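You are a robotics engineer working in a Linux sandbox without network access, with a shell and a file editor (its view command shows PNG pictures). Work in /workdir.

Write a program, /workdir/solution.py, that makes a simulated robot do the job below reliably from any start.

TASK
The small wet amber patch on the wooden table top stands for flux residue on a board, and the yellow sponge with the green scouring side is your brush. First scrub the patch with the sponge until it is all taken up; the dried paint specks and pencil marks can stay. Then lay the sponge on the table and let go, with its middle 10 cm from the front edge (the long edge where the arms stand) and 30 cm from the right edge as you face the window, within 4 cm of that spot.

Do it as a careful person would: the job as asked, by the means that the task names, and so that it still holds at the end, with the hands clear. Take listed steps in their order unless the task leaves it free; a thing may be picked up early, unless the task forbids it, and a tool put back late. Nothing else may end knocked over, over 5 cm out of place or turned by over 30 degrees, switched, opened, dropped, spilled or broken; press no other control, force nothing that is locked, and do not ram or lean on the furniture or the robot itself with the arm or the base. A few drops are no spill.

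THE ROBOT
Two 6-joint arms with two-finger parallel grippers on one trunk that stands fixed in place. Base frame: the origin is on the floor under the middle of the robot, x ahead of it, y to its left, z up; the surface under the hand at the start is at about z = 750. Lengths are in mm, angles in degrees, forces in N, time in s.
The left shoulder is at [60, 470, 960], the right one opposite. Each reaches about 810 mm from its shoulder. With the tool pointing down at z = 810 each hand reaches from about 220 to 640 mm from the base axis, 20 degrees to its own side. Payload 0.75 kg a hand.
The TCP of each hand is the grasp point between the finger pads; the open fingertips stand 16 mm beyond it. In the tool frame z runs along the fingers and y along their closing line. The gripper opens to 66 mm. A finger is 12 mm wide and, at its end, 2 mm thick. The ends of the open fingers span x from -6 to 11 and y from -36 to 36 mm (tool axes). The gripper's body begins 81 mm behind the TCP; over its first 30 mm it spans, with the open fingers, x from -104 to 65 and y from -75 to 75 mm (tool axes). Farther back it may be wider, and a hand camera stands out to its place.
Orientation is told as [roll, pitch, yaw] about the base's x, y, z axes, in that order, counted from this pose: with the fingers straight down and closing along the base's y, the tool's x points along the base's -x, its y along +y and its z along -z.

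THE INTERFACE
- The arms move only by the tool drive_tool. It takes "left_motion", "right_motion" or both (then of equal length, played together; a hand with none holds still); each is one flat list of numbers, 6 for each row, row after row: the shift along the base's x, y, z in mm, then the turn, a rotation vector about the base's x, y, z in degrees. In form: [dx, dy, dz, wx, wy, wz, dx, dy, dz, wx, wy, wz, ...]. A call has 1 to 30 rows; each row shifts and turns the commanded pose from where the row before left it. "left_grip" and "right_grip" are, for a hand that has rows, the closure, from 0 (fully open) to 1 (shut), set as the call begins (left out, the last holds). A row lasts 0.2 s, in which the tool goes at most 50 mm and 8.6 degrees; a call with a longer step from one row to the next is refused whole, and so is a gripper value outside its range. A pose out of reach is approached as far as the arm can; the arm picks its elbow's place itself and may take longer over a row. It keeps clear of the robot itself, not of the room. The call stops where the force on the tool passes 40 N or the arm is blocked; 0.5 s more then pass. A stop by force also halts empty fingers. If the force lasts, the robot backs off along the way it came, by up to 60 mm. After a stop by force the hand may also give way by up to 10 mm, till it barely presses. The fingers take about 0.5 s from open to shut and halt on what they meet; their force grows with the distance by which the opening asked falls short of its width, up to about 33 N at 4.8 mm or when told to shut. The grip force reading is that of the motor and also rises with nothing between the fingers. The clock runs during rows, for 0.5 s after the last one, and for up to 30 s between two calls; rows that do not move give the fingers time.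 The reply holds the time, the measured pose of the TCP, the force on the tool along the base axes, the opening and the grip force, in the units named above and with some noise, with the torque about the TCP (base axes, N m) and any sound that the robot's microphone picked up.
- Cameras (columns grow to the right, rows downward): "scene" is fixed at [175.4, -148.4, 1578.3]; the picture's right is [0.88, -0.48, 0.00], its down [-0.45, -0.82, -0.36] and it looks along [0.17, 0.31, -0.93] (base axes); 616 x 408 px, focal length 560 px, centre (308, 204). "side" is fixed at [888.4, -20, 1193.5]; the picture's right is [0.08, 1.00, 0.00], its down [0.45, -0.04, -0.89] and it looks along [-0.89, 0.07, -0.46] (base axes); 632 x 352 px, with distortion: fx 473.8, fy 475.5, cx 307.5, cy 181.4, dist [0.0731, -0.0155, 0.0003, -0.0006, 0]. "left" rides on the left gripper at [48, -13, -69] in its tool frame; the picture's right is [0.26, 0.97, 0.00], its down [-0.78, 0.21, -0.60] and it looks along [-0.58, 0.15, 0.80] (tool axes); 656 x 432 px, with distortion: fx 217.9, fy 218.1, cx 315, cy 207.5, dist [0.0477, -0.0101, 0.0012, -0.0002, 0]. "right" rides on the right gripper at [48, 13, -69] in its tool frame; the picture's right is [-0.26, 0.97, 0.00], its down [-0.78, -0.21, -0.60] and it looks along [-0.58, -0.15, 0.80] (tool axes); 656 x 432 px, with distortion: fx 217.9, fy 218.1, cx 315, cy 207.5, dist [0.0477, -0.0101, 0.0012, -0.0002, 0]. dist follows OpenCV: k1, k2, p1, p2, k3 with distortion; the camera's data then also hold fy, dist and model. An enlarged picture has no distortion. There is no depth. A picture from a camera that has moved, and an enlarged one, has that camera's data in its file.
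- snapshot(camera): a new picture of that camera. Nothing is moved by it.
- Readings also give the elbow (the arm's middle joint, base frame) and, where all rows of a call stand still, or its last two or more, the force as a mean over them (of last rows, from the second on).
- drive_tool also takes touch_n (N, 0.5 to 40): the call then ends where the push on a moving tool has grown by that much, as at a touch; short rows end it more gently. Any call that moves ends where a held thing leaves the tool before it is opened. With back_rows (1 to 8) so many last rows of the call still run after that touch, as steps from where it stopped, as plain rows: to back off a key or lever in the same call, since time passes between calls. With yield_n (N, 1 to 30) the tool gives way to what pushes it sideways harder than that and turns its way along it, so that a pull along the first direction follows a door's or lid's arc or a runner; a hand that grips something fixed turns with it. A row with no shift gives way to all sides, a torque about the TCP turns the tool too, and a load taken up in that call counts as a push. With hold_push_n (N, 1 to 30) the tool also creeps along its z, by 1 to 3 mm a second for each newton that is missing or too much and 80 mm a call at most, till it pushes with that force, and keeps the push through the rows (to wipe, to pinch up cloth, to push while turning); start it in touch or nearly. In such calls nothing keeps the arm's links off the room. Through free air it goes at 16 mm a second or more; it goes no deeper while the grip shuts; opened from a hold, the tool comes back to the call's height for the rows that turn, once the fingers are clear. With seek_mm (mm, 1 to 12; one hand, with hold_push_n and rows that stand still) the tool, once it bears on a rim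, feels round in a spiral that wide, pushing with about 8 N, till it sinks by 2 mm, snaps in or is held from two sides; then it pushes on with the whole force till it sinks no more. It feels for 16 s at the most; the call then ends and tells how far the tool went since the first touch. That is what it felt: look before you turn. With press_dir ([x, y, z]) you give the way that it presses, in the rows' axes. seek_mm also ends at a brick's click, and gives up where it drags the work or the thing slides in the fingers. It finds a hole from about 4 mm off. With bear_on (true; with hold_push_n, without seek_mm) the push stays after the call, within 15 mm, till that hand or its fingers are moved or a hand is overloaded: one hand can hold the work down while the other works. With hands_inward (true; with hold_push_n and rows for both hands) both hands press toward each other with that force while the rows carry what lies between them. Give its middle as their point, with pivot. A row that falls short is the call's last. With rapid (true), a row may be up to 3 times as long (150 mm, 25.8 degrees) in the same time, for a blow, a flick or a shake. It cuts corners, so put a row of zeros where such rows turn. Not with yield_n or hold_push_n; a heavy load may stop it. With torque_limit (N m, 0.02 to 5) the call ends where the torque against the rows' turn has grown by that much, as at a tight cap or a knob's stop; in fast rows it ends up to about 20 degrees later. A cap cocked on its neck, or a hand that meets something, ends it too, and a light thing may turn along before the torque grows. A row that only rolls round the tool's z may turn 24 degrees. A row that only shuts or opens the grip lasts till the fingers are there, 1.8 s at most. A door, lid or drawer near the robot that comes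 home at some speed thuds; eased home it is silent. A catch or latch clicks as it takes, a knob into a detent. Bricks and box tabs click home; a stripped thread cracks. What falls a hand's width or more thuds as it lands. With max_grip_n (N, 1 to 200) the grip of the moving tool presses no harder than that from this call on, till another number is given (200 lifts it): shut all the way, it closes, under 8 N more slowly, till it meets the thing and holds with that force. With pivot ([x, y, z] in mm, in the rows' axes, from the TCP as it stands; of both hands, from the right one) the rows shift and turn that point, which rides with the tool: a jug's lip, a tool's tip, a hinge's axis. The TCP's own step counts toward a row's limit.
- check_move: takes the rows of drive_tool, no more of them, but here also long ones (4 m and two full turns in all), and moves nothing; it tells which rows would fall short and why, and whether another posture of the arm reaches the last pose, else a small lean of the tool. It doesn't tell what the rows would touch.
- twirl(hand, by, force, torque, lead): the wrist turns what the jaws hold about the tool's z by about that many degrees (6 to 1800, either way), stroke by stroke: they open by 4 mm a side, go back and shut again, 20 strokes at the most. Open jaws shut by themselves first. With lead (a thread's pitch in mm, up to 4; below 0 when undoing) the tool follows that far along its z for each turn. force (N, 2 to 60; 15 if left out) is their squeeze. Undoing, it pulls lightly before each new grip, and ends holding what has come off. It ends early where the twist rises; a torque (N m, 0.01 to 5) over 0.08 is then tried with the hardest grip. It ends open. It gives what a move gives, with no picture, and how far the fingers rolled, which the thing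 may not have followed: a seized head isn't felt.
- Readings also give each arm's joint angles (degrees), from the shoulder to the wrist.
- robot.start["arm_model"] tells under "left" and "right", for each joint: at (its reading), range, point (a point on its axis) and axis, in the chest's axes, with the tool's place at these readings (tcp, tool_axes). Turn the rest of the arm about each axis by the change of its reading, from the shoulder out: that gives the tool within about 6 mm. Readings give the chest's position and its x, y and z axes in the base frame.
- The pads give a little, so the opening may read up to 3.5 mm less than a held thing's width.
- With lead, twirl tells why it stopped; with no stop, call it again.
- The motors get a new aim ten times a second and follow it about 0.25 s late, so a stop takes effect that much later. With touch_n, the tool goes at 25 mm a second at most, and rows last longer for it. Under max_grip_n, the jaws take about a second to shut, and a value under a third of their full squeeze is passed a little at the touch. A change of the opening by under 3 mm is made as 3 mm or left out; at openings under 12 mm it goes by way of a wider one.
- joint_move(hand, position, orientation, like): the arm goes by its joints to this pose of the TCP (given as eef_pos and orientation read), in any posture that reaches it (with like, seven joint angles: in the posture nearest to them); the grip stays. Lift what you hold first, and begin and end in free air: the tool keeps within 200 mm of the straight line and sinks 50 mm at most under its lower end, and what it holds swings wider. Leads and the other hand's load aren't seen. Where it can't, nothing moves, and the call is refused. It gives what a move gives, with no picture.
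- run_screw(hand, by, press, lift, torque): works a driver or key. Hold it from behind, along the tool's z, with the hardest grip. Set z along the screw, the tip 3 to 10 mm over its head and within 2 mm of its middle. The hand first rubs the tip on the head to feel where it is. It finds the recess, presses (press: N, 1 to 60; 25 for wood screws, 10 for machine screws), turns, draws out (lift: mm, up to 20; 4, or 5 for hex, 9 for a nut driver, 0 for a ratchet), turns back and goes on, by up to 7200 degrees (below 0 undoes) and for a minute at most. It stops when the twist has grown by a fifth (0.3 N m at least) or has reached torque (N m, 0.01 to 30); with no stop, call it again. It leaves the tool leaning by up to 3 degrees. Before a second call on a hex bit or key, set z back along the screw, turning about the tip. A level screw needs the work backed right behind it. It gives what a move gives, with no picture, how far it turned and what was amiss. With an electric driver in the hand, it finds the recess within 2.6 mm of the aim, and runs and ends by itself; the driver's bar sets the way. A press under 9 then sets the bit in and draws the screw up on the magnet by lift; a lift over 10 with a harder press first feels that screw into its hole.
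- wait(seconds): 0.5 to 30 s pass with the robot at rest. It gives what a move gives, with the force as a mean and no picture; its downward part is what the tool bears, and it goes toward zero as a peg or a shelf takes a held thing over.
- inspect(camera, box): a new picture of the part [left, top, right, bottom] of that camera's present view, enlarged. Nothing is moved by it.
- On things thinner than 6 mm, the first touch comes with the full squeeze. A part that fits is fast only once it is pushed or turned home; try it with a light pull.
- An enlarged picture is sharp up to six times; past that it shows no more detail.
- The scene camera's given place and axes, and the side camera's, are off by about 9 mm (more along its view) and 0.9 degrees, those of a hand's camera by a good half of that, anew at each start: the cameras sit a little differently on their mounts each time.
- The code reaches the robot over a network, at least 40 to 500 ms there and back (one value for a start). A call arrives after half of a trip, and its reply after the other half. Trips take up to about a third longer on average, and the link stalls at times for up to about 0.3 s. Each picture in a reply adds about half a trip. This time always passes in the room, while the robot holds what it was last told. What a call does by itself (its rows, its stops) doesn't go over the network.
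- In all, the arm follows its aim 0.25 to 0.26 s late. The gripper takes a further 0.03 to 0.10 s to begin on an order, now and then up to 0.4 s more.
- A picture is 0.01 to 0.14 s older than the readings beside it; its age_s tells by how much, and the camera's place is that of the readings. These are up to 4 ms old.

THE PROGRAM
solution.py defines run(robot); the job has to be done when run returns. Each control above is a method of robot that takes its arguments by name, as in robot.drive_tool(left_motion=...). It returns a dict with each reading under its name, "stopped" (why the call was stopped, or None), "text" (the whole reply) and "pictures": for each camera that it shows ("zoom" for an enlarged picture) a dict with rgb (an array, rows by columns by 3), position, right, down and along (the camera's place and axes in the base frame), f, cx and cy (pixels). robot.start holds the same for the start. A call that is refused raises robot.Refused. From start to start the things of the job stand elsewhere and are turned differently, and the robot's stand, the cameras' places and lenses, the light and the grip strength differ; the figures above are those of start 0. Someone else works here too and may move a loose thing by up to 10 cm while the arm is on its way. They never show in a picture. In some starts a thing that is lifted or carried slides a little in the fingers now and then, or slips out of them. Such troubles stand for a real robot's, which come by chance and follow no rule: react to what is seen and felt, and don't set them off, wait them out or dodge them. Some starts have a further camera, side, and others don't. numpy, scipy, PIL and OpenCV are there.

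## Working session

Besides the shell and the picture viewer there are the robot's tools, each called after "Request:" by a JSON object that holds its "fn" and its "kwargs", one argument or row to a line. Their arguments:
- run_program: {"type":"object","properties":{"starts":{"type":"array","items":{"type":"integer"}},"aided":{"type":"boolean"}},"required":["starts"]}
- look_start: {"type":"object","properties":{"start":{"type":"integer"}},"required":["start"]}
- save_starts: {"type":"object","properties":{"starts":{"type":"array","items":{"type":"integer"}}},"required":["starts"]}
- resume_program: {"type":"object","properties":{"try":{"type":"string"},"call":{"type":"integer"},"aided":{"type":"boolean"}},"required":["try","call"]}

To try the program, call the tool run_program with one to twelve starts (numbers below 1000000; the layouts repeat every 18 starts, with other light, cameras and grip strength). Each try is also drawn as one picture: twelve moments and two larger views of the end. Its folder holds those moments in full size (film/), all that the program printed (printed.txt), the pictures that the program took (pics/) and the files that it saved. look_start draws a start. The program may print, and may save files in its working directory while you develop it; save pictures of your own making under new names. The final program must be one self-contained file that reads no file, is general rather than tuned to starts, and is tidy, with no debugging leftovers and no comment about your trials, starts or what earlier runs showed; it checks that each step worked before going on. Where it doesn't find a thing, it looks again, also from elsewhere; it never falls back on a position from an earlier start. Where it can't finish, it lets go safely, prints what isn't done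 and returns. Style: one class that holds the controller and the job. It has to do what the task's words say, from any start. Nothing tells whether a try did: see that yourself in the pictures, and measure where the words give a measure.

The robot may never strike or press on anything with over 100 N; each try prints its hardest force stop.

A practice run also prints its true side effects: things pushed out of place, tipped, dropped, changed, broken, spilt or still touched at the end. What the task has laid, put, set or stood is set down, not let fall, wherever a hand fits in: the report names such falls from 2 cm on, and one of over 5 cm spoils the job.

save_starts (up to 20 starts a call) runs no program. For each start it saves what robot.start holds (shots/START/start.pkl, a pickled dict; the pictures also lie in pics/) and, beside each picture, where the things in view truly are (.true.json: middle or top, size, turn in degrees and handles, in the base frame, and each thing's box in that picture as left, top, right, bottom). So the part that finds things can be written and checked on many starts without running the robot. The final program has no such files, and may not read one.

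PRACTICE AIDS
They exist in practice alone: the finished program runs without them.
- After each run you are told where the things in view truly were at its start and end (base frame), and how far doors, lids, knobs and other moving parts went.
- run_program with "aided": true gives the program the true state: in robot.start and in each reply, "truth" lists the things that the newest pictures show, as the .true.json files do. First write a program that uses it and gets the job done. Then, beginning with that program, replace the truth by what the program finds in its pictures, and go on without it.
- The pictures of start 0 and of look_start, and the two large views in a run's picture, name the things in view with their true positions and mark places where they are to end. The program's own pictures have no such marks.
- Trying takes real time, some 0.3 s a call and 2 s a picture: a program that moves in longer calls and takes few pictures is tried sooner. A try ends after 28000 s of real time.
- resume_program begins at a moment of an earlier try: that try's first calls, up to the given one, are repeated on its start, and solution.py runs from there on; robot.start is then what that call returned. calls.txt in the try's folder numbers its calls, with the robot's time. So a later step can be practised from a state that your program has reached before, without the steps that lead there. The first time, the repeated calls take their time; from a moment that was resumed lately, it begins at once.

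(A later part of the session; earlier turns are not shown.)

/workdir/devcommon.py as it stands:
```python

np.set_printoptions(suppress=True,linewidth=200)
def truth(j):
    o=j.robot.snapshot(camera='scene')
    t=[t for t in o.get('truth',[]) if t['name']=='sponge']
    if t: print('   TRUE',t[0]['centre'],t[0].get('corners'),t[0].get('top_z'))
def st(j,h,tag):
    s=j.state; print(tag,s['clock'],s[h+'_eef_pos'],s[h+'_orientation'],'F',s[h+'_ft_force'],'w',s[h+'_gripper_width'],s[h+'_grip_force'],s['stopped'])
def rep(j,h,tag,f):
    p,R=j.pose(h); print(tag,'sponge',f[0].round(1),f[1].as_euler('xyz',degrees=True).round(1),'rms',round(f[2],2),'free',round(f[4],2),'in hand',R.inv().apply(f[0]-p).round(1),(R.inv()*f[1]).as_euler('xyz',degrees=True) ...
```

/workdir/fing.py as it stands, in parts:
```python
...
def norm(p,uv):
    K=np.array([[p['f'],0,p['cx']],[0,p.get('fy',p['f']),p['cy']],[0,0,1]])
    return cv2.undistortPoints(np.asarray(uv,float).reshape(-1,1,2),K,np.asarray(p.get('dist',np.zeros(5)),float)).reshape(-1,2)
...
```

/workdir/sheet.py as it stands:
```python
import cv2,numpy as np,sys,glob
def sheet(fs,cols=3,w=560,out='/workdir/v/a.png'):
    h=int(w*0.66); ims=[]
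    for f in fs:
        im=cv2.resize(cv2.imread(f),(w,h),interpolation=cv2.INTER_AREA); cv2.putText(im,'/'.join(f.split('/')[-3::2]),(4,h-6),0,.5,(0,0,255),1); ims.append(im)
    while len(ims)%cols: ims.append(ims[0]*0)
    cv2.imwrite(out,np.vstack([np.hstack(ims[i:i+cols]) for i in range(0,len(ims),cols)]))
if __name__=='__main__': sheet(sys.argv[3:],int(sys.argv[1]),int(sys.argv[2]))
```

```bash
cd /workdir; head -24 runs/006_start8/printed.txt | cut -c1-170; ls runs/006_start8/pics/*.png | xargs -n1 basename | tr '\n' ' '; d=runs/006_start8/pics; python3 sheet.py 3 480 $(ls $d/*left.png | sed -n '2,4p;5p') $d/*zoom.png
```

```text
grip 33.4 [285.3, -2.5, 778.3] [0.0, 0.7, 55.8] F [-0.5, 2.1, 4.6] w 35.4 7.6 None
grip 35.8 [285.5, -2.2, 778.3] [0.0, 0.5, 55.8] F [2.1, -5.8, 6.7] w 29.4 10.0 None
   TRUE [285.0, -4.0, 766.0] [[333.0, 18.0, 754.0], [279.0, 49.0, 754.0], [236.0, -25.0, 755.0], [291.0, -55.0, 755.0]] 782.0
lift 39.7 [284.6, -0.7, 805.5] [0.5, 0.4, 55.8] F [-2.5, 3.4, -8.9] w 25.7 10.0 None
over 43.9 [366.3, 144.9, 808.5] [-0.1, 0.3, -0.3] F [12.7, -12.8, -5.1] w 25.7 9.8 None
   TRUE [369.0, 141.0, 788.0] [[414.0, 111.0, 779.0], [409.0, 175.0, 777.0], [328.0, 170.0, 776.0], [332.0, 105.0, 779.0]] 809.0
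press 50.3 [365.9, 142.5, 781.4] [-0.4, -0.5, 0.0] F [-4.4, 4.6, 9.4] w 26.5 11.0 None
   TRUE [369.0, 138.0, 767.0] [[414.0, 109.0, 756.0], [409.0, 173.0, 754.0], [326.0, 166.0, 754.0], [331.0, 103.0, 756.0]] 784.0
scrub 56.5 [365.3, 133.3, 775.5] [-0.9, -0.8, -0.4] F [10.5, -18.1, 6.2] w 27.6 11.9 None
scrub 62.3 [350.2, 134.1, 775.5] [-0.8, -0.8, -0.3] F [10.4, -17.8, 5.4] w 27.6 11.9 None
scrub 68.1 [380.2, 133.4, 775.7] [-0.9, -0.7, -0.3] F [11.7, -18.2, 6.0] w 27.6 12.0 None
   TRUE [384.0, 127.0, 766.0] [[429.0, 96.0, 759.0], [425.0, 161.0, 779.0], [340.0, 154.0, 775.0], [347.0, 92.0, 756.0]] 786.0
aside 79.2 [365.3, 313.8, 808.5] [0.1, -0.3, 0.2] F [-0.1, 1.0, 4.5] w 26.0 10.3 None
press 90.0 [366.5, 141.9, 782.0] [-0.5, -0.4, 0.0] F [4.3, -4.3, 9.4] w 26.3 11.2 None
   TRUE [370.0, 137.0, 767.0] [[415.0, 109.0, 756.0], [410.0, 172.0, 754.0], [326.0, 164.0, 753.0], [333.0, 101.0, 757.0]] 784.0
scrub 96.2 [364.4, 136.2, 775.8] [-0.6, -0.2, 0.0] F [11.4, -18.6, 5.0] w 27.8 12.2 None
scrub 102.0 [349.4, 136.2, 775.9] [-0.5, -0.3, 0.0] F [11.8, -18.0, 5.1] w 27.8 11.5 None
scrub 107.8 [379.6, 136.2, 775.6] [-0.6, -0.3, 0.0] F [13.0, -17.5, 4.7] w 27.8 11.6 None
   TRUE [383.0, 129.0, 766.0] [[428.0, 99.0, 759.0], [424.0, 164.0, 779.0], [339.0, 157.0, 775.0], [347.0, 95.0, 756.0]] 786.0
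aside 119.0 [365.0, 314.0, 807.7] [0.0, -0.2, 0.3] F [-0.2, -0.1, 5.3] w 25.5 10.1 None
above 128.5 [290.4, -18.8, 788.1] [0.5, -0.1, -0.1] F [-7.3, 17.1, 4.9] w 25.5 10.5 None
   TRUE [292.0, -24.0, 770.0] [[336.0, -53.0, 759.0], [332.0, 11.0, 758.0], [249.0, 6.0, 759.0], [255.0, -58.0, 759.0]] 790.0
press 131.7 [291.2, -20.4, 783.8] [0.1, -0.3, -0.2] F [-5.2, 14.3, 7.1] w 25.7 10.9 None
   TRUE [292.0, -25.0, 768.0] [[337.0, -54.0, 756.0], [333.0, 10.0, 756.0], [250.0, 5.0, 757.0], [254.0, -59.0, 756.0]] 786.0
031_left.png 032_scene.png 038_left.png 039_scene.png 044_scene.png 051_left.png 052_scene.png 061_left.png 062_scene.png 063_zoom.png 070_scene.png 077_left.png 078_scene.png 086_left.png 087_scene.png 088_zoom.png 094_scene.png 096_scene.png 098_scene.png 099_left.png 100_side.png 102_scene.png 103_left.png 105_scene.png 106_left.png 108_scene.png 109_left.png 111_scene.png 112_left.png 114_scene.png 115_left.png 
```

View /workdir/v/a.png

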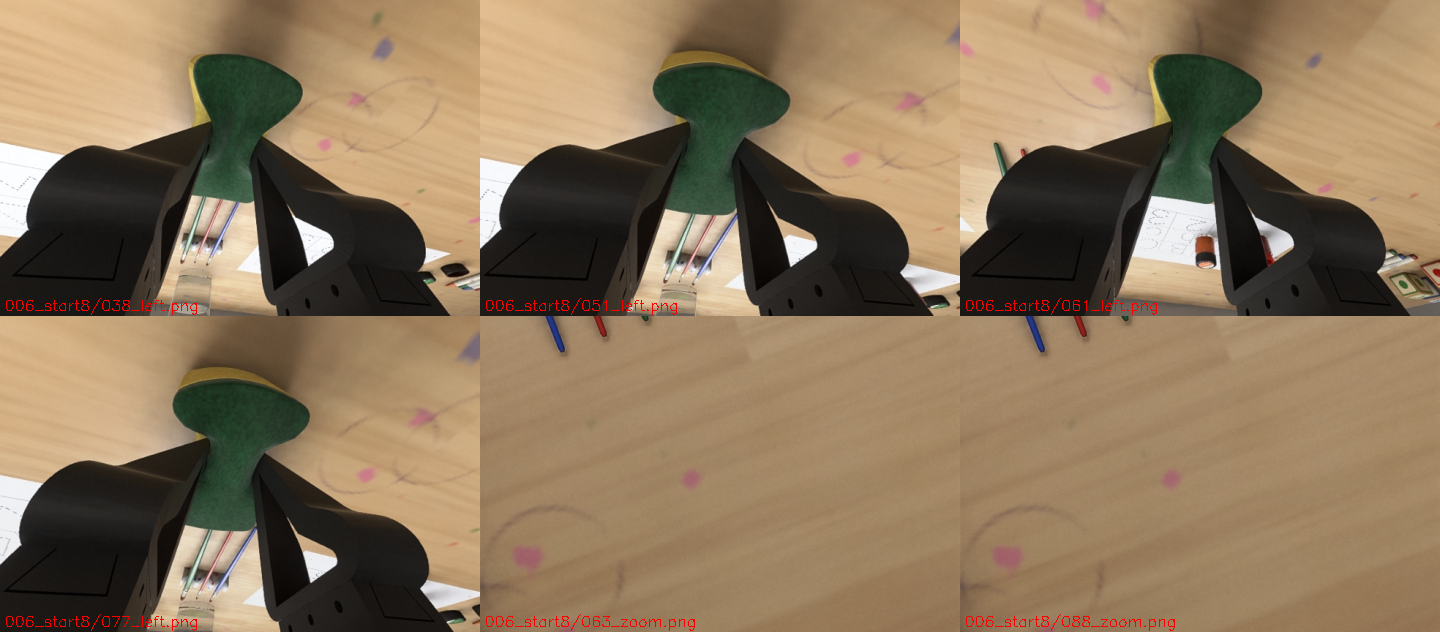

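```bash
cd /workdir; cat > core.py <<'E'
"""Scrub the amber patch off the table with the sponge, then lay the sponge on its spot.

Lengths are in mm, angles in degrees, forces in N, all in the robot's base frame.
"""
import cv2
import numpy as np
from scipy.optimize import least_squares
from scipy.spatial.transform import Rotation as Rot

TABLE_Z = 750.0
LENGTH, WIDTH, HEIGHT = 90.0, 60.0, 32.0    # the sponge

SIDE = {"left": 1, "right": -1}
TOOL_DOWN = np.diag([-1.0, 1.0, -1.0])      # the tool's axes at orientation zero
REACH = 578.0                               # from the shoulder, with the fingers straight down
HOVER_Z, PARK_Z = 900.0, 1000.0
GRIP_ABOVE = 9.0                            # of the TCP over the sponge's middle
CARRY_LIFT = 30.0
GRIP_N, SCRUB_N = 12.0, 5.0


class SpongeJob:
    def __init__(self, robot):
        self.robot = robot
        self.state = robot.start
        self.mount_error = {}       # hand -> where its camera truly sits, against the given place
        self.tilt = {hand: np.zeros(3) for hand in SIDE}    # what a level hand reads, in the arm's plane
        self.holder = None
        self.touch_z = None         # TCP height at which the held sponge meets the table
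        self.sponge = None
        self.patch = None

    # ---------------------------------------------------------------- moving

    def pose(self, hand):
        return (np.array(self.state[hand + "_eef_pos"], float),
                Rot.from_euler("xyz", self.state[hand + "_orientation"], degrees=True))

    @staticmethod
    def turned(yaw):
        return Rot.from_euler("z", yaw, degrees=True)

    @staticmethod
    def yaw_of(attitude):
        return attitude.as_euler("xyz", degrees=True)[2]

    @staticmethod
    def from_shoulder(hand, place):
        return np.asarray(place[:2], float) - [60.0, 470.0 * SIDE[hand]]

    def reaches(self, hand, place, margin=0.0):
        return np.linalg.norm(self.from_shoulder(hand, place)) + margin <= REACH

    def bearing(self, hand, place):
        x, y = self.from_shoulder(hand, place)
        return np.degrees(np.arctan2(y, x))

    def level(self, hand, place, yaw=0.0):
        """The orientation reading at which the fingers truly point straight down there."""
        tilt = self.turned(self.bearing(hand, place)).apply(self.tilt[hand])
        return Rot.from_rotvec(tilt) * self.turned(yaw)

    def drive(self, hand, rows, grip=None, **options):
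        """One call; true if it ran to its end."""
        options[hand + "_motion"] = [float(v) for v in np.ravel(rows)]
        if grip is not None:
            options[hand + "_grip"] = grip
        self.state = self.robot.drive_tool(**options)
        return not self.state["stopped"]

    def shift(self, hand, step, turn=(0, 0, 0), pace=30.0):
        count = int(np.clip(np.ceil(max(np.linalg.norm(step) / pace, np.linalg.norm(turn) / 7.0)), 1, 28))
        return self.drive(hand, [np.r_[step, turn] / count] * count + [np.zeros(6)] * 2)

    def move(self, hand, place, attitude, within=5.0, tries=3, pace=30.0):
        """Go by what is still missing, as the joints' friction eats part of each step."""
        for _ in range(tries):
            here, now = self.pose(hand)
            step, turn = place - here, (attitude * now.inv()).as_rotvec(degrees=True)
            if np.linalg.norm(step * [1, 1, 0.5]) < within and np.linalg.norm(turn) < 1.0 + within / 2:
                break
            if not self.shift(hand, step, turn, pace):
                return False
        return True

    def rise(self, hand, z):
        here, attitude = self.pose(hand)
        if here[2] < z - 15:
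            self.move(hand, np.r_[here[:2], z], attitude, within=8.0, tries=2)

    def park(self, hand):
        self.rise(hand, HOVER_Z - 30)
        self.move(hand, np.array([300.0, 400.0 * SIDE[hand], PARK_Z]), self.turned(0), within=25.0, tries=2, pace=40.0)

    def hover(self, hand, place, attitude):
        """Bring the empty hand over the table, with the other one out of its way."""
        for other in SIDE:
            if other != hand:
                self.park(other)
        self.rise(hand, HOVER_Z - 30)
        return self.move(hand, place, attitude, within=8.0, tries=2, pace=40.0)

    def is_clear(self, hand, place, attitude):
        """Whether the arm can come straight down to this pose."""
        here, now = self.pose(hand)
        turn = (attitude * now.inv()).as_rotvec(degrees=True)
        rows = np.r_[place[:2] - here[:2], 0.0, turn, 0.0, 0.0, place[2] - here[2], 0.0, 0.0, 0.0]
        return "every row is in reach" in self.robot.check_move(**{hand + "_motion": rows.tolist()})["text"]

    # ---------------------------------------------------------------- camera geometry

    def look(self, camera, box=None):
        if box is None:
            view = dict(self.robot.snapshot(camera=camera)["pictures"][camera])
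        else:
            view = dict(self.robot.inspect(camera=camera, box=box)["pictures"]["zoom"])
        view["axes"] = np.array([view["right"], view["down"], view["along"]], float)
        view["position"] = np.array(view["position"], float)
        if camera in SIDE:
            if camera not in self.mount_error and self.holder != camera:
                self.find_fingertips(camera, view)
            view["position"] += self.pose(camera)[1].apply(TOOL_DOWN @ self.mount_error.get(camera, np.zeros(3)))
        return view

    @staticmethod
    def lens(view):
        matrix = np.array([[view["f"], 0, view["cx"]], [0, view.get("fy", view["f"]), view["cy"]], [0, 0, 1.0]])
        return matrix, np.array(view.get("dist", np.zeros(5)), float)

    def slopes(self, view, pixels):
        return cv2.undistortPoints(np.array(pixels, float).reshape(-1, 1, 2), *self.lens(view)).reshape(-1, 2)

    def on_level(self, view, pixels, z):
        slopes = self.slopes(view, pixels)
        rays = np.c_[slopes, np.ones(len(slopes))] @ view["axes"]
        return view["position"] + rays * ((z - view["position"][2]) / np.minimum(rays[:, 2:], -1e-3))

    def project(self, view, points):
        seen = (np.reshape(points, (-1, 3)) - view["position"]) @ view["axes"].T
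        x, y = seen[:, :2].T / np.maximum(seen[:, 2], 1e-3)
        matrix, (k1, k2, p1, p2, k3) = self.lens(view)
        r2 = np.minimum(x * x + y * y, 4.0)
        gain = 1 + r2 * (k1 + r2 * (k2 + r2 * k3))
        bent = np.c_[x * gain + 2 * p1 * x * y + p2 * (r2 + 2 * x * x),
                     y * gain + p1 * (r2 + 2 * y * y) + 2 * p2 * x * y]
        return np.clip(bent * matrix.diagonal()[:2] + matrix[:2, 2], -1e4, 1e4)

    def plan(self, view, low, high, cell):
        """The table top from above (rows along x, columns along y), and each cell's x and y."""
        cells = np.stack(np.meshgrid(np.arange(low[0], high[0], cell), np.arange(low[1], high[1], cell),
                                     indexing="ij"), axis=-1)
        points = np.c_[cells.reshape(-1, 2), np.full(cells.size // 2, TABLE_Z)]
        pixels = self.project(view, points).reshape(cells.shape).astype(np.float32)
        return cv2.remap(view["rgb"], pixels, None, cv2.INTER_LINEAR), cells

    @staticmethod
    def outline(field):
        """The rim of the largest area where the field is positive, to a third of a pixel."""
        fine = cv2.resize(field.astype(np.float32), None, fx=3, fy=3, interpolation=cv2.INTER_CUBIC)
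        mask = cv2.morphologyEx((fine > 0).astype(np.uint8), cv2.MORPH_OPEN, np.ones((5, 5), np.uint8))
        found = cv2.findContours(mask, cv2.RETR_EXTERNAL, cv2.CHAIN_APPROX_NONE)[0]
        if not found:
            return np.zeros((0, 2))
        return (max(found, key=cv2.contourArea)[:, 0] + 0.5) / 3 - 0.5

    @staticmethod
    def off_silhouette(view, solid, slopes):
        """By how many pixels the sight lines miss the silhouette of a convex solid."""
        seen = (solid - view["position"]) @ view["axes"].T
        flat = seen[:, :2] / np.maximum(seen[:, 2:], 1.0)
        hull = flat[cv2.convexHull((flat * 1000).astype(np.float32), returnPoints=False)[:, 0]]
        edges = np.roll(hull, -1, axis=0) - hull
        normals = edges[:, ::-1] * [1, -1] / (np.linalg.norm(edges, axis=1)[:, None] + 1e-12)
        return (slopes @ normals.T - (hull * normals).sum(1)).max(1) * view["f"]

    def find_fingertips(self, hand, view):
        """Learn where the hand's camera sits from the open fingertips against the table."""
        place, attitude = self.pose(hand)
        tool = attitude.as_matrix() @ TOOL_DOWN
        local = dict(view, position=(view["position"] - place) @ tool, axes=view["axes"] @ tool)
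        light = cv2.GaussianBlur(view["rgb"].max(2).astype(np.float32), (0, 0), 0.7)
        fingers = []
        for side in (-1, 1):
            solid = np.array([[x, side * y, 16.0] for x in (-1.4, 8.3) for y in (33.0, 34.3)]
                             + [[x, side * y, -14.0] for x in (-7.4, 14.8) for y in (33.0, 46.3)])
            left, top = self.project(local, [3.0, side * 33.0, 16.0])[0].astype(int) - 50
            window = light[top:top + 100, left:left + 100]
            rim = self.outline(np.percentile(window, [4, 60]).mean() - window)
            if len(rim) < 50:
                return
            tip = rim[np.argmax(rim @ [-0.6 * side, -0.8])]
            rim = rim[np.linalg.norm(rim - tip, axis=1) < 28][::4]
            fingers.append((solid, self.slopes(view, rim + [left, top])))

        def misfit(error):
            return np.concatenate([self.off_silhouette(local, solid - error, slopes) for solid, slopes in fingers])

        fit = least_squares(misfit, np.zeros(3), loss="soft_l1")
        print('  fingertips',hand,fit.x.round(1),np.sqrt(np.mean(fit.fun ** 2)).round(2)) #DEV
        if np.sqrt(np.mean(fit.fun ** 2)) < 0.7 and np.abs(fit.x).max() < 20:
            self.mount_error[hand] = fit.x

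    # ---------------------------------------------------------------- seeing the sponge

    @staticmethod
    def scouring_pad():
        """Points round the green pad, from the sponge's middle."""
        radius, points = 7.0, []
        for quarter, corner in enumerate([(1, 1), (-1, 1), (-1, -1), (1, -1)]):
            for angle in np.radians(90 * quarter + np.linspace(0, 90, 6)):
                xy = corner * (np.array([LENGTH, WIDTH]) / 2 - radius) + radius * np.array([np.cos(angle), np.sin(angle)])
                points += [[*xy, HEIGHT / 2 - 1], [*xy, HEIGHT / 2 - 6]]
        return np.array(points)

    def sight_sponge(self, view):
        """The pad's rough middle and yaw and the sight lines to its free rim, or None."""
        red, green, blue = cv2.split(cv2.GaussianBlur(view["rgb"].astype(np.float32), (0, 0), 0.8))
        mask = ((green > 1.2 * red + 4) & (green > 1.05 * blue + 2)).astype(np.uint8)
        mask = cv2.morphologyEx(mask, cv2.MORPH_OPEN, np.ones((5, 5), np.uint8))
        _, labels, stats, _ = cv2.connectedComponentsWithStats(mask)
        for label in 1 + np.argsort(-stats[1:, cv2.CC_STAT_AREA])[:4]:
            blob = labels == label
            level = 0.2 * np.median((green - red)[blob])
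            near = cv2.dilate(blob.astype(np.uint8), np.ones((7, 7), np.uint8)) > 0
            rim = self.outline(np.where(near, green - red - level, -level))
            if len(rim) < 100:
                continue
            top = self.on_level(view, rim, TABLE_Z + HEIGHT)[:, :2].astype(np.float32)
            middle, size, angle = cv2.minAreaRect(top)
            if not (0.3 < cv2.contourArea(top) / (LENGTH * WIDTH) < 2.2 and 150 < middle[0] < 700):
                continue
            rows, columns = red.shape
            u, v = np.round(rim).astype(int).clip(0, [columns - 1, rows - 1]).T
            beside = cv2.dilate(red, np.ones((7, 7), np.uint8))[v, u]
            free = (u > 2) & (u < columns - 3) & (v > 2) & (v < rows - 3) & (beside > 0.45 * np.percentile(beside, 75))
            if free.mean() > 0.4:
                rim = rim[free]
                return (np.r_[middle, TABLE_Z + HEIGHT / 2], angle + 90 * (size[0] < size[1]),
                        self.slopes(view, rim[::max(1, len(rim) // 200)]))
        return None

    def measure_sponge(self, hand):
        """The lying sponge's middle and orientation in this hand's readings, or None."""
        view = self.look(hand)
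        sighting = self.sight_sponge(view)
        if sighting is None:
            return None
        middle, yaw, slopes = sighting
        now, pad = self.yaw_of(self.pose(hand)[1]), self.scouring_pad()
        start = self.level(hand, middle, now + (yaw - now + 90) % 180 - 90)

        def placed(x):
            return middle + x[:3], Rot.from_rotvec(x[3:], degrees=True) * start

        def misfit(x):
            place, attitude = placed(x)
            return np.r_[self.off_silhouette(view, attitude.apply(pad) + place, slopes), x[2] / 15, x[3:5] / 5]

        fit = least_squares(misfit, np.zeros(6), loss="soft_l1")
        p,R=self.pose(hand); f=placed(fit.x); print('  ',hand,self.state['clock'],'sponge',f[0].round(1),f[1].as_euler('xyz',degrees=True).round(1),'rms',np.sqrt(np.mean(fit.fun ** 2)).round(2),'in hand',R.inv().apply(f[0]-p).round(1),(R.inv()*f[1]).as_euler('xyz',degrees=True).round(1)) #DEV
        if np.sqrt(np.mean(fit.fun ** 2)) > 1.2:
            return None
        return placed(fit.x)

    def find_sponge(self):
        for hand in SIDE:
            self.park(hand)
        sighting = self.sight_sponge(self.look("scene"))
        if sighting is None:
            raise RuntimeError("the sponge is nowhere to be seen")
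        self.sponge = sighting[0]

    # ---------------------------------------------------------------- handling the sponge

    def holds(self):
        """Whether the sponge is still between the fingers; if it is not, they open and rise."""
        hand = self.holder
        if hand and not 9.0 < self.state[hand + "_gripper_width"] < 50.0:
            print("The sponge is out of the fingers; looking for it again.")
            self.holder = self.sponge = None
            self.rise(hand, TABLE_Z + 90)
            self.drive(hand, np.zeros((3, 6)), grip=0.0)
        return self.holder is not None

    def pick(self, hand):
        self.hover(hand, np.r_[self.sponge[:2], HOVER_Z], self.turned(0))
        seen = self.measure_sponge(hand)
        self.sponge = seen and seen[0]
        if seen is None or not self.reaches(hand, self.sponge, -12.0):
            return
        place, attitude = seen
        yaw = (self.yaw_of(attitude) + 90 + 10 * SIDE[hand]) % 180 - 90 - 10 * SIDE[hand]
        attitude = self.level(hand, place, yaw)
        if not self.is_clear(hand, place + [-20.0, 0.0, GRIP_ABOVE], self.turned(yaw)):
            self.draw_out(hand, place)
            return
        if not self.straddle(hand, place, attitude):
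            self.rise(hand, HOVER_Z - 30)
            return
        self.drive(hand, np.zeros((6, 6)), grip=1.0, max_grip_n=GRIP_N)
        self.drive(hand, np.zeros((10, 6)))
        self.holder = hand
        self.touch_z = self.pose(hand)[0][2]
        st(self,hand,'gripped') #DEV
        if self.holds():
            self.lift(hand)

    def draw_out(self, hand, place):
        """Slide a sponge that lies too near the robot's body away from it, by its top."""
        attitude = self.level(hand, place)
        self.drive(hand, np.zeros((3, 6)), grip=0.6)
        self.move(hand, place + [0, 0, 50], attitude, within=3.0)
        self.move(hand, place + [0, 0, 25], attitude, within=3.0, tries=2, pace=8.0)
        st(self,hand,'on top'); self.look(hand) #DEV
        self.shift(hand, [60.0, 0.0, 0.0], pace=8.0)
        st(self,hand,'drawn'); self.look(hand) #DEV
        self.sponge = np.r_[self.pose(hand)[0][:2], place[2]]
        self.rise(hand, HOVER_Z - 30)
        self.drive(hand, np.zeros((3, 6)), grip=0.0)

    def straddle(self, hand, place, attitude):
        """Lower the open fingers past the sponge's long sides, steering by the hand's camera."""
        for above, within in ((80.0, 3.0), (44.0, 1.2), (26.0, 2.5), (GRIP_ABOVE, 3.0)):
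            for _ in range(5):
                if not self.move(hand, place + [0, 0, above], attitude, within, 6 if above > 40 else 3, 15.0):
                    return False
                seen = self.measure_sponge(hand)
                if seen is None:
                    return False
                if above < 40 and np.linalg.norm(seen[0] - place) > 7.0:
                    return False
                place = self.sponge = seen[0]
                if above > 40:
                    attitude = seen[1]
                    self.learn_tilt(hand, place, attitude)
                here, now = self.pose(hand)
                off = attitude.inv().apply(here - place) - [0, 0, above]
                if (abs(off[1]) < within + 0.4 and abs(off[0]) < 6.0 and abs(off[2]) < 2 * within + 2.0
                        and (attitude * now.inv()).magnitude() < np.radians(3.0)):
                    break
                if np.linalg.norm(off[:2]) > 15.0:
                    return False
            else:
                return False
        return self.mount_error.get(hand) is not None

    def learn_tilt(self, hand, place, attitude):
        tilt = (attitude * self.turned(-self.yaw_of(attitude))).as_rotvec()
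        self.tilt[hand] = self.turned(-self.bearing(hand, place)).apply(tilt)

    def lift(self, hand):
        here, attitude = self.pose(hand)
        self.move(hand, np.r_[here[:2], self.touch_z + CARRY_LIFT], self.level(hand, here, self.yaw_of(attitude)), 3.0)
        return self.holds()

    def carry(self, hand, spot, yaw=0.0):
        there = self.move(hand, np.r_[spot[:2], self.touch_z + CARRY_LIFT], self.level(hand, spot, yaw), 4.0, pace=20.0)
        st(self,hand,'carried') #DEV
        return self.holds() and there

    def touch_down(self, hand, spot, yaw, push):
        if not self.carry(hand, spot, yaw):
            return False
        self.move(hand, np.r_[spot[:2], self.touch_z + 6.0], self.level(hand, spot, yaw), 3.0, pace=10.0)
        down = self.holds() and self.drive(hand, np.zeros((10, 6)), hold_push_n=push)
        st(self,hand,'down') #DEV
        return self.holds() and down

    def lay(self, spot):
        hand = self.holder
        if not self.touch_down(hand, spot, 0.0, 2.0):
            return
        self.let_go(hand)

    def let_go(self, hand):
        """Take up the joints' slack upward before opening, so that the fingers rise straight."""
        rest = self.pose(hand)[0]
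        for _ in range(8):
            here, now = self.pose(hand)
            if here[2] > rest[2] + 1.0:
                break
            self.shift(hand, np.r_[rest[:2] - here[:2], 4.0], (self.level(hand, rest, self.yaw_of(now)) * now.inv()).as_rotvec(degrees=True))
        st(self,hand,'slack') #DEV
        self.drive(hand, np.zeros((6, 6)), grip=0.0)
        self.holder = None
        self.sponge = np.r_[rest[:2], TABLE_Z + HEIGHT / 2]
        for _ in range(8):
            seen = self.measure_sponge(hand)
            here, now = self.pose(hand)
            if here[2] > rest[2] + 35.0:
                break
            across = np.zeros(3) if seen is None else now.apply(now.inv().apply(seen[0] - here) * [0, 1, 0])
            self.shift(hand, np.r_[np.clip(across[:2], -4, 4), 10.0])
        self.rise(hand, HOVER_Z - 30)

    def fetch(self, target):
        """Get the sponge into a hand that reaches the target, passing it over the table if need be."""
        for _ in range(10):
            if self.holds():
                if self.reaches(self.holder, target):
                    return self.holder
                self.lay(self.middle_spot)
                continue
            if self.sponge is None:
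                self.find_sponge()
            hands = sorted(SIDE, key=lambda hand: np.linalg.norm(self.from_shoulder(hand, self.sponge)))
            both = [hand for hand in hands if self.reaches(hand, self.sponge) and self.reaches(hand, target)]
            self.pick((both or hands)[0])
        raise RuntimeError("the sponge could not be taken")

    def scrub(self, hand, spot):
        if not self.touch_down(hand, spot, 0.0, SCRUB_N):
            return
        stroke = [[0, 15, 0, 0, 0, 0]] * 3 + [[0, -15, 0, 0, 0, 0]] * 6 + [[0, 15, 0, 0, 0, 0]] * 3
        for lane in (0.0, -15.0, 15.0):
            step = np.r_[spot[:2] + [lane, 0.0] - self.pose(hand)[0][:2], 0, 0, 0, 0]
            done = self.drive(hand, [step.clip(-30, 30) * [1, 0, 0, 0, 0, 0]] + stroke * 2, hold_push_n=SCRUB_N)
            st(self,hand,'scrubbed') #DEV
            if not (self.holds() and done):
                break
        if self.holds():
            self.lift(hand)
E
cat > dev3.py <<'E'

def run(robot):
    j=SpongeJob(robot)
    w=[t for t in robot.start['truth'] if t['name']=='shape worksheet'][0]['centre']
    off=np.array(w[:2])-[625,-100]
    patch=off+[417,146]; goal=off+[340,-20]
    j.middle_spot=np.array([max(goal[0],300),-15.])
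    h=j.fetch(patch)
    for k in range(4):
        h=j.fetch(patch)
        if j.carry(h,patch+[15,-90]): j.look(h)
        else: continue
        j.scrub(h,patch)
        if j.holds() and j.carry(h,patch+[-20,150]):
            j.look(h)
            v=j.look('scene'); u=j.project(v,np.r_[patch,750])[0]
            j.look('scene',[int(u[0]-75),int(u[1]-50),int(u[0]+75),int(u[1]+50)])
            break
    for k in range(4):
        h=j.fetch(goal); j.lay(goal)
        if j.holder is None and j.sponge is not None: break
    h='right'
    print('SURVEY',goal)
    j.hover(h,np.r_[goal,860],j.turned(0)); f=j.measure_sponge(h); j.learn_tilt(h,*f); c=f[0]; print('tilt',{k:np.degrees(v).round(1) for k,v in j.tilt.items()})
    for d,yaw,z in (((10,-150),0,950),((60,-140),180,950),((60,-30),180,900))+((((150,-50),180,830),((170,-50),180,800)) if goal[0]<300 else ()):
        p=np.r_[c[:2]+d,z]
        if yaw==180 and abs(j.yaw_of(j.pose(h)[1]))<30: j.move(h,p,j.turned(90),20,1)
        j.move(h,p,j.level(h,p,yaw)); st(j,h,'view'); j.look(h)
    j.rise(h,930); j.move(h,j.pose(h)[0],j.turned(90),20,1); j.park(h); j.look('scene')
    if goal[0]<260:
        h='left'
        for p in ([230,720,1000],[230,760,900]):
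            j.move(h,np.array(p,float),j.level(h,p,0)); st(j,h,'view'); j.look(h)
E
cat core.py devcommon.py dev3.py > solution.py
```

```text
(no output)
```

Request:
{"fn": "run_program", "kwargs": {
  "starts": [7,10,16],
  "aided": true
}}

```text
start 7: the program ran to its end; ended at 151 s after 102 calls; force stops 0; side effects: none; picture: runs/007_start7/film.png
truly, at the start (base frame, mm): sponge middle [230.0, 21.0, 766.0]; painting table top [550.0, 400.0, 750.0], turned -90.0 degrees; jar cap middle [469.0, 424.0, 783.0], turned -55.0 degrees; jar cap middle [522.0, 406.0, 783.0], turned 148.0 degrees; paint jar middle [469.0, 424.0, 768.0], turned -55.0 degrees; paint jar middle [522.0, 406.0, 768.0], turned 148.0 degrees; shape worksheet middle [525.0, -100.0, 750.0], its own corners [[415.0, 45.0, 750.0], [425.0, -252.0, 750.0], [635.0, -245.0, 750.0], [625.0, 52.0, 750.0]], 100% lying open; paint jar middle [487.0, 484.0, 768.0], turned -90.0 degrees; letter worksheet middle [537.0, 409.0, 750.0], its own corners [[432.0, 557.0, 750.0], [432.0, 260.0, 750.0], [642.0, 260.0, 750.0], [642.0, 557.0, 750.0]], 100% lying open; paint jar middle [520.0, 485.0, 768.0], turned -90.0 degrees; paint jar middle [553.0, 486.0, 768.0], turned -90.0 degrees; thick brush middle [501.0, 143.0, 761.0], turned 0.0 degrees; round brush middle [501.0, 187.0, 760.0], turned 0.0 degrees; fine brush middle [501.0, 165.0, 759.0], turned 0.0 degrees; paint jar middle [589.0, 487.0, 768.0], turned -90.0 degrees; brush rest middle [545.0, 165.0, 758.0], turned -90.0 degrees
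truly, at the end (base frame, mm): 
, 17.0, 776.1] [1.3, 0.8, -96.2] F [-2.6, 2.0, 6.4] w 32.6 9.9 None
carried 53.8 [332.2, 55.6, 803.8] [1.6, -1.1, 0.8] F [9.4, -15.1, -3.8] w 17.9 9.9 None
carried 55.9 [317.3, 146.8, 808.8] [0.8, -1.1, 0.1] F [7.5, -11.9, -6.4] w 17.9 10.0 None
down 62.1 [319.1, 147.3, 783.1] [1.2, -1.7, 0.1] F [-5.3, 10.9, 10.9] w 17.0 9.7 None
scrubbed 67.7 [314.8, 143.9, 780.9] [1.3, -1.4, 0.1] F [6.9, -7.7, 7.5] w 17.0 11.1 None
scrubbed 73.2 [302.7, 144.1, 781.1] [1.4, -1.5, 0.0] F [6.5, -7.8, 7.5] w 16.8 11.3 None
scrubbed 78.8 [330.5, 143.7, 781.3] [1.4, -1.2, 0.0] F [5.2, -7.4, 7.3] w 16.6 11.1 None
carried 87.3 [296.7, 297.0, 804.9] [1.4, -1.2, -0.1] F [3.3, -1.4, 5.9] w 16.6 11.0 None
carried 93.2 [239.9, -20.4, 805.7] [0.8, -1.5, -0.1] F [-6.8, 17.8, 1.6] w 16.6 10.8 None
down 98.5 [239.9, -19.1, 782.9] [0.4, -1.7, 0.2] F [-1.7, 6.4, 8.0] w 16.3 9.8 None
slack 100.9 [240.0, -18.6, 786.3] [1.1, -1.6, -0.1] F [-5.2, 14.5, 5.2] w 16.3 10.4 None
   left 102.8 sponge [235.1 -34.6 790.4] [76.4  9.6 -2.7] rms 1.72 in hand [ -4.2 -14.5   3.9] [75.5 11.2 -2.8]
   left 104.2 sponge [241.6 -28.5 783. ] [80.8  2.  -2.1] rms 1.78 in hand [  3.4 -10.1  -4.4] [79.3  3.3 -2. ]
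   left 105.5 sponge [243.1 -50.8 784.5] [  8.9 -12.7  -3. ] rms 0.8 in hand [  5.7 -34.4  -7.1] [  6.9 -11.6  -2.5]
   left 108.2 sponge [236.2 -30.9 786.8] [46.8  2.3  0.9] rms 1.05 in hand [ -1.5 -15.5 -17.4] [43.9  3.3  0.9]
   left 109.5 sponge [237.8  -9.7 768.5] [-0.4  2.1  4.6] rms 0.27 in hand [  0.1   7.9 -46.2] [-3.3  3.2  4.7]
   left 110.8 sponge [237.4 -10.1 769. ] [-0.3  2.3  4.6] rms 0.27 in hand [ -0.6   7.  -55.8] [-3.   3.6  4.7]
SURVEY [240. -20.]
  fingertips right [-1.  -0.1  1.7] 0.48
   right 118.9 sponge [245.4  -1.8 769. ] [-1.1  0.   8.2] rms 0.33 in hand [  5.4  23.2 -86.4] [-0.6  0.5  8.1]
tilt {'left': array([ 1.8, -0. , -0. ]), 'right': array([-0.5,  1. ,  0. ])}
view 122.4 [256.3, -153.5, 949.7] [-1.4, 0.2, -0.3] F [6.0, 11.8, -2.6] w 65.9 0.0 None
view 129.6 [307.6, -141.2, 952.2] [1.0, -1.1, 179.9] F [-1.6, -2.8, 3.6] w 65.9 0.0 None
view 131.7 [304.6, -32.8, 893.5] [1.8, -0.2, -179.6] F [-8.6, -18.1, -1.5] w 65.9 0.0 None
view 133.6 [392.5, -52.9, 832.3] [1.4, -0.4, 180.0] F [-13.0, -16.6, 1.6] w 65.9 0.0 None
view 135.1 [414.9, -51.5, 798.2] [0.9, -0.3, -179.9] F [-15.3, -18.0, 3.2] w 65.9 0.1 None
view 149.0 [228.4, 716.7, 1005.8] [-0.4, 0.7, -0.4] F [-5.2, -9.2, -2.6] w 65.8 0.0 None
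view 150.9 [233.6, 762.8, 900.6] [1.4, 1.2, 0.0] F [0.7, -0.4, 6.7] w 65.8 0.0 None

start 10: the program crashed; ended at 211 s after 199 calls; force stops 0; side effects: none; picture: runs/007_start10/film.png
truly, at the start (base frame, mm): sponge middle [410.0, -230.0, 766.0]; painting table top [650.0, 300.0, 750.0], turned -90.0 degrees; shape worksheet middle [625.0, -200.0, 750.0], its own corners [[515.0, -55.0, 750.0], [525.0, -352.0, 750.0], [735.0, -345.0, 750.0], [725.0, -48.0, 750.0]], 100% lying open; fine brush middle [601.0, 65.0, 759.0], turned 0.0 degrees; round brush middle [601.0, 87.0, 760.0], turned 0.0 degrees; thick brush middle [601.0, 43.0, 761.0], turned 0.0 degrees
truly, at the end (base frame, mm): sponge middle [339.0, -22.0, 766.0]; fine brush middle [601.0, 65.0, 759.0], turned 0.0 degrees; thick brush middle [601.0, 43.0, 761.0], turned 0.0 degrees; round brush middle [601.0, 87.0, 760.0], turned 0.0 degrees; brush rest middle [645.0, 65.0, 758.0], turned -90.0 degrees; shape worksheet middle [625.0, -200.0, 750.0], its own corners [[515.0, -55.0, 750.0], [525.0, -352.0, 750.0], [735.0, -345.0, 750.0], [725.0, -48.0, 750.0]], 100% lying open; paint jar middle [569.0, 324.0, 768.0], turned -55.0 degrees
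  1.7 -32.7] [ 2.1 -2.   2.7]
   right 156.8 sponge [337.4 -15.2 769. ] [-0.6  0.8  2.6] rms 0.43 in hand [  1.9  -0.3 -40.7] [ 2.  -2.   2.7]
   right 158.2 sponge [337.4 -15.  769.6] [-0.7  1.   2.6] rms 0.41 in hand [  2.2  -0.2 -49.6] [ 1.9 -1.7  2.7]
   left 166.2 sponge [339.4 -32.7 775.6] [-2.6  1.5  3.7] rms 0.21 in hand [  -0.8  -23.4 -119.5] [-3.1  1.7  3.4]
   left 168.2 sponge [337.9 -32.6 773.3] [-1.6  0.8  4. ] rms 0.23 in hand [ -0.1   0.7 -82.4] [-0.5  0.3  0.6]
   left 173.6 sponge [336.9 -31.4 771.9] [-1.6  0.1  3.9] rms 0.3 in hand [ -0.2   2.6 -44.9] [-0.  -0.9 -0.2]
   left 181.0 sponge [336.8 -31.3 771.9] [-1.6  0.1  3.9] rms 0.27 in hand [  0.5   1.1 -42.7] [0.1 0.1 0.1]
   left 185.0 sponge [336.2 -30.6 771. ] [-1.8 -0.2  3.8] rms 0.27 in hand [ -1.    1.4 -28.1] [-0.2 -0.1 -0.1]
   left 187.7 sponge [336.6 -28.2 772.6] [-15.   -2.1   3.5] rms 4.95 in hand [-0.7  2.1 -7.3] [-13.3  -2.1  -0. ]
   left 193.5 sponge [337.5 -36.8 775.7] [-1.8  1.8  5.3] rms 0.18 in hand [  -0.5   -3.7 -131.2] [-1.1  2.2  5.5]
   left 195.6 sponge [336.  -35.4 773.3] [-1.7  0.9  5.4] rms 0.23 in hand [  0.6   2.9 -82.1] [-0.6  0.6  0.7]
   left 195.6 sponge [336.  -35.4 773.3] [-1.6  0.8  5.3] rms 0.23 in hand [  0.6   2.9 -82.1] [-0.5  0.5  0.6]
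   left 195.6 sponge [336.  -35.4 773.2] [-1.5  0.8  5.4] rms 0.23 in hand [  0.6   2.9 -82.1] [-0.4  0.5  0.7]
   left 195.6 sponge [336.  -35.5 773.2] [-1.4  0.8  5.3] rms 0.24 in hand [  0.6   2.8 -82.2] [-0.3  0.5  0.6]
   left 199.1 sponge [335.3 -34.1 771.7] [-1.7  0.3  5.3] rms 0.29 in hand [ -0.1   2.4 -44.9] [-0.1 -0.4 -0.4]
   left 206.5 sponge [335.5 -33.9 771.9] [-1.6  0.2  5.3] rms 0.29 in hand [  0.7   2.3 -45.4] [ 0.1 -0.1 -0.2]
   left 209.3 sponge [335.2 -33.6 773.3] [-1.6  0.3  5.1] rms 0.28 in hand [ -0.3   2.4 -43.6] [ 0.3  0.2 -0. ]
   left 209.3 sponge [335.5 -34.  772. ] [-1.7  0.2  5.3] rms 0.29 in hand [ -0.    2.  -44.8] [0.2 0.1 0.2]
   left 209.3 sponge [335.3 -33.9 771.7] [-1.8  0.2  5.2] rms 0.29 in hand [ -0.1   2.2 -45.1] [0.1 0.1 0.2]
Traceback (most recent call last):
  File "solution.py", line 440, in run
    h=j.fetch(patch)
  File "solution.py", line 409, in fetch
    raise RuntimeError("the sponge could not be taken")
RuntimeError: the sponge could not be taken

start 16: the program ran to its end; ended at 223 s after 151 calls; force stops 1, the hardest at 43 N; side effects: none; picture: runs/007_start16/film.png
truly, at the start (base frame, mm): sponge middle [336.0, -112.0, 766.0]; painting table top [550.0, 400.0, 750.0], turned -90.0 degrees; shape worksheet middle [525.0, -100.0, 750.0], its own corners [[415.0, 45.0, 750.0], [425.0, -252.0, 750.0], [635.0, -245.0, 750.0], [625.0, 52.0, 750.0]], 100% lying open; fine brush middle [501.0, 165.0, 759.0], turned 0.0 degrees; thick brush middle [501.0, 143.0, 761.0], turned 0.0 degrees; round brush middle [501.0, 187.0, 760.0], turned 0.0 degrees; brush rest middle [545.0, 165.0, 758.0], turned -90.0 degrees; jar cap middle [469.0, 424.0, 783.0], turned -55.0 degrees; jar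 cap middle [522.0, 406.0, 783.0], turned 148.0 degrees; paint jar middle [469.0, 424.0, 768.0], turned -55.0 degrees; paint jar middle [522.0, 406.0, 768.0], turned 148.0 degrees; letter worksheet middle [537.0, 409.0, 750.0], its own corners [[432.0, 557.0, 750.0], [432.0, 260.0, 750.0], [642.0, 260.0, 750.0], [642.0, 557.0, 750.0]], 100% lying open
truly, at the end (base frame, mm): 
1, 0.1] F [6.9, -12.3, -4.1] w 33.6 8.4 None
carried 116.1 [316.7, 147.4, 807.0] [1.1, 1.2, -0.2] F [5.6, -9.2, -6.3] w 30.2 9.5 None
down 122.1 [317.4, 146.9, 774.1] [1.2, 1.2, 0.1] F [-2.9, 3.2, 10.2] w 30.4 11.2 None
scrubbed 127.8 [315.9, 138.9, 770.5] [0.7, 1.0, -0.4] F [8.1, -16.7, 3.5] w 30.4 11.6 None
scrubbed 133.5 [301.7, 138.5, 769.6] [0.5, 0.9, -0.4] F [8.6, -17.2, 4.9] w 31.3 10.9 None
scrubbed 138.3 [335.4, 159.5, 767.4] [1.8, 1.3, 0.0] F [9.1, -13.8, 0.6] w 29.6 11.4 stopped in row 21 (left hand): the force on the tool passed its limit at 43 N (the readings are from after the stop); the commanded pose is now the measured one
carried 146.5 [297.9, 293.9, 811.6] [-0.2, 0.6, 0.0] F [2.1, -1.6, 1.3] w 29.2 11.7 None
carried 153.1 [241.1, -20.0, 805.2] [1.5, 0.5, 0.0] F [-7.2, 20.4, 1.1] w 29.2 12.0 None
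down 158.9 [239.8, -20.9, 772.9] [1.5, 0.9, -0.1] F [-0.2, -0.2, 6.8] w 29.2 12.8 None
slack 165.5 [239.6, -20.3, 774.1] [1.8, 1.0, -0.2] F [2.5, -8.2, -3.1] w 29.2 11.7 None
   left 167.7 sponge [240.3 -20.8 769.6] [ 1.1  0.5 -0.7] rms 0.53 in hand [ 0.8 -0.9 -4.8] [-0.7 -0.5 -0.5]
   left 169.3 sponge [239.8 -18.9 769.9] [ 0.8  0.4 -1.5] rms 0.53 in hand [ 1.1 -0.9 -5.8] [-1.7 -0.8 -1.3]
   left 171.0 sponge [240.  -19.  770.3] [ 1.3  0.5 -1.6] rms 0.51 in hand [  1.1  -0.4 -15.2] [-1.2 -0.7 -1.4]
   left 172.7 sponge [240.1 -19.6 771.1] [ 1.8  1.  -1.1] rms 0.52 in hand [  1.2  -0.9 -24.1] [-0.8 -0.2 -0.9]
   left 174.3 sponge [240.  -18.  775.9] [11.1  1.3 -2.5] rms 0.65 in hand [  0.6   1.5 -28.9] [ 8.6 -0.  -2.3]
   left 176.0 sponge [239.2 -15.2 782.3] [20.4  3.3 -2.5] rms 0.68 in hand [ -0.4   5.2 -33.3] [17.8  2.  -2.3]
SURVEY [240. -20.]
   right 184.7 sponge [234.5   2.4 773.6] [ 0.9  2.7 -1.4] rms 0.42 in hand [ -4.7  27.7 -83.9] [ 1.4  3.2 -1.6]
tilt {'left': array([-0.3,  1.7, -0. ]), 'right': array([ 2.9,  0. , -0. ])}
view 188.8 [244.1, -148.5, 949.2] [1.2, 2.8, 0.1] F [7.1, 13.2, 0.2] w 65.9 0.0 None
view 196.5 [295.3, -136.8, 951.4] [-1.8, -3.4, -179.8] F [-6.2, -7.4, -1.6] w 65.9 0.1 None
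view 199.0 [294.6, -30.2, 896.8] [-1.1, -2.8, -179.9] F [-8.4, -16.5, -0.9] w 65.9 0.1 None
view 201.2 [381.8, -48.2, 828.3] [-1.5, -2.5, 179.8] F [-7.6, -9.6, 2.8] w 65.9 0.2 None
view 203.0 [403.3, -48.2, 800.2] [-1.9, -2.2, 179.9] F [-13.6, -14.4, 3.0] w 65.9 0.0 None
view 219.4 [230.4, 719.7, 1000.8] [-1.8, 0.5, -0.1] F [-5.3, -11.5, -4.0] w 65.9 0.1 None
view 223.0 [229.5, 761.2, 899.6] [-1.6, 0.5, -0.1] F [1.7, 1.7, 6.1] w 65.9 0.0 None
```

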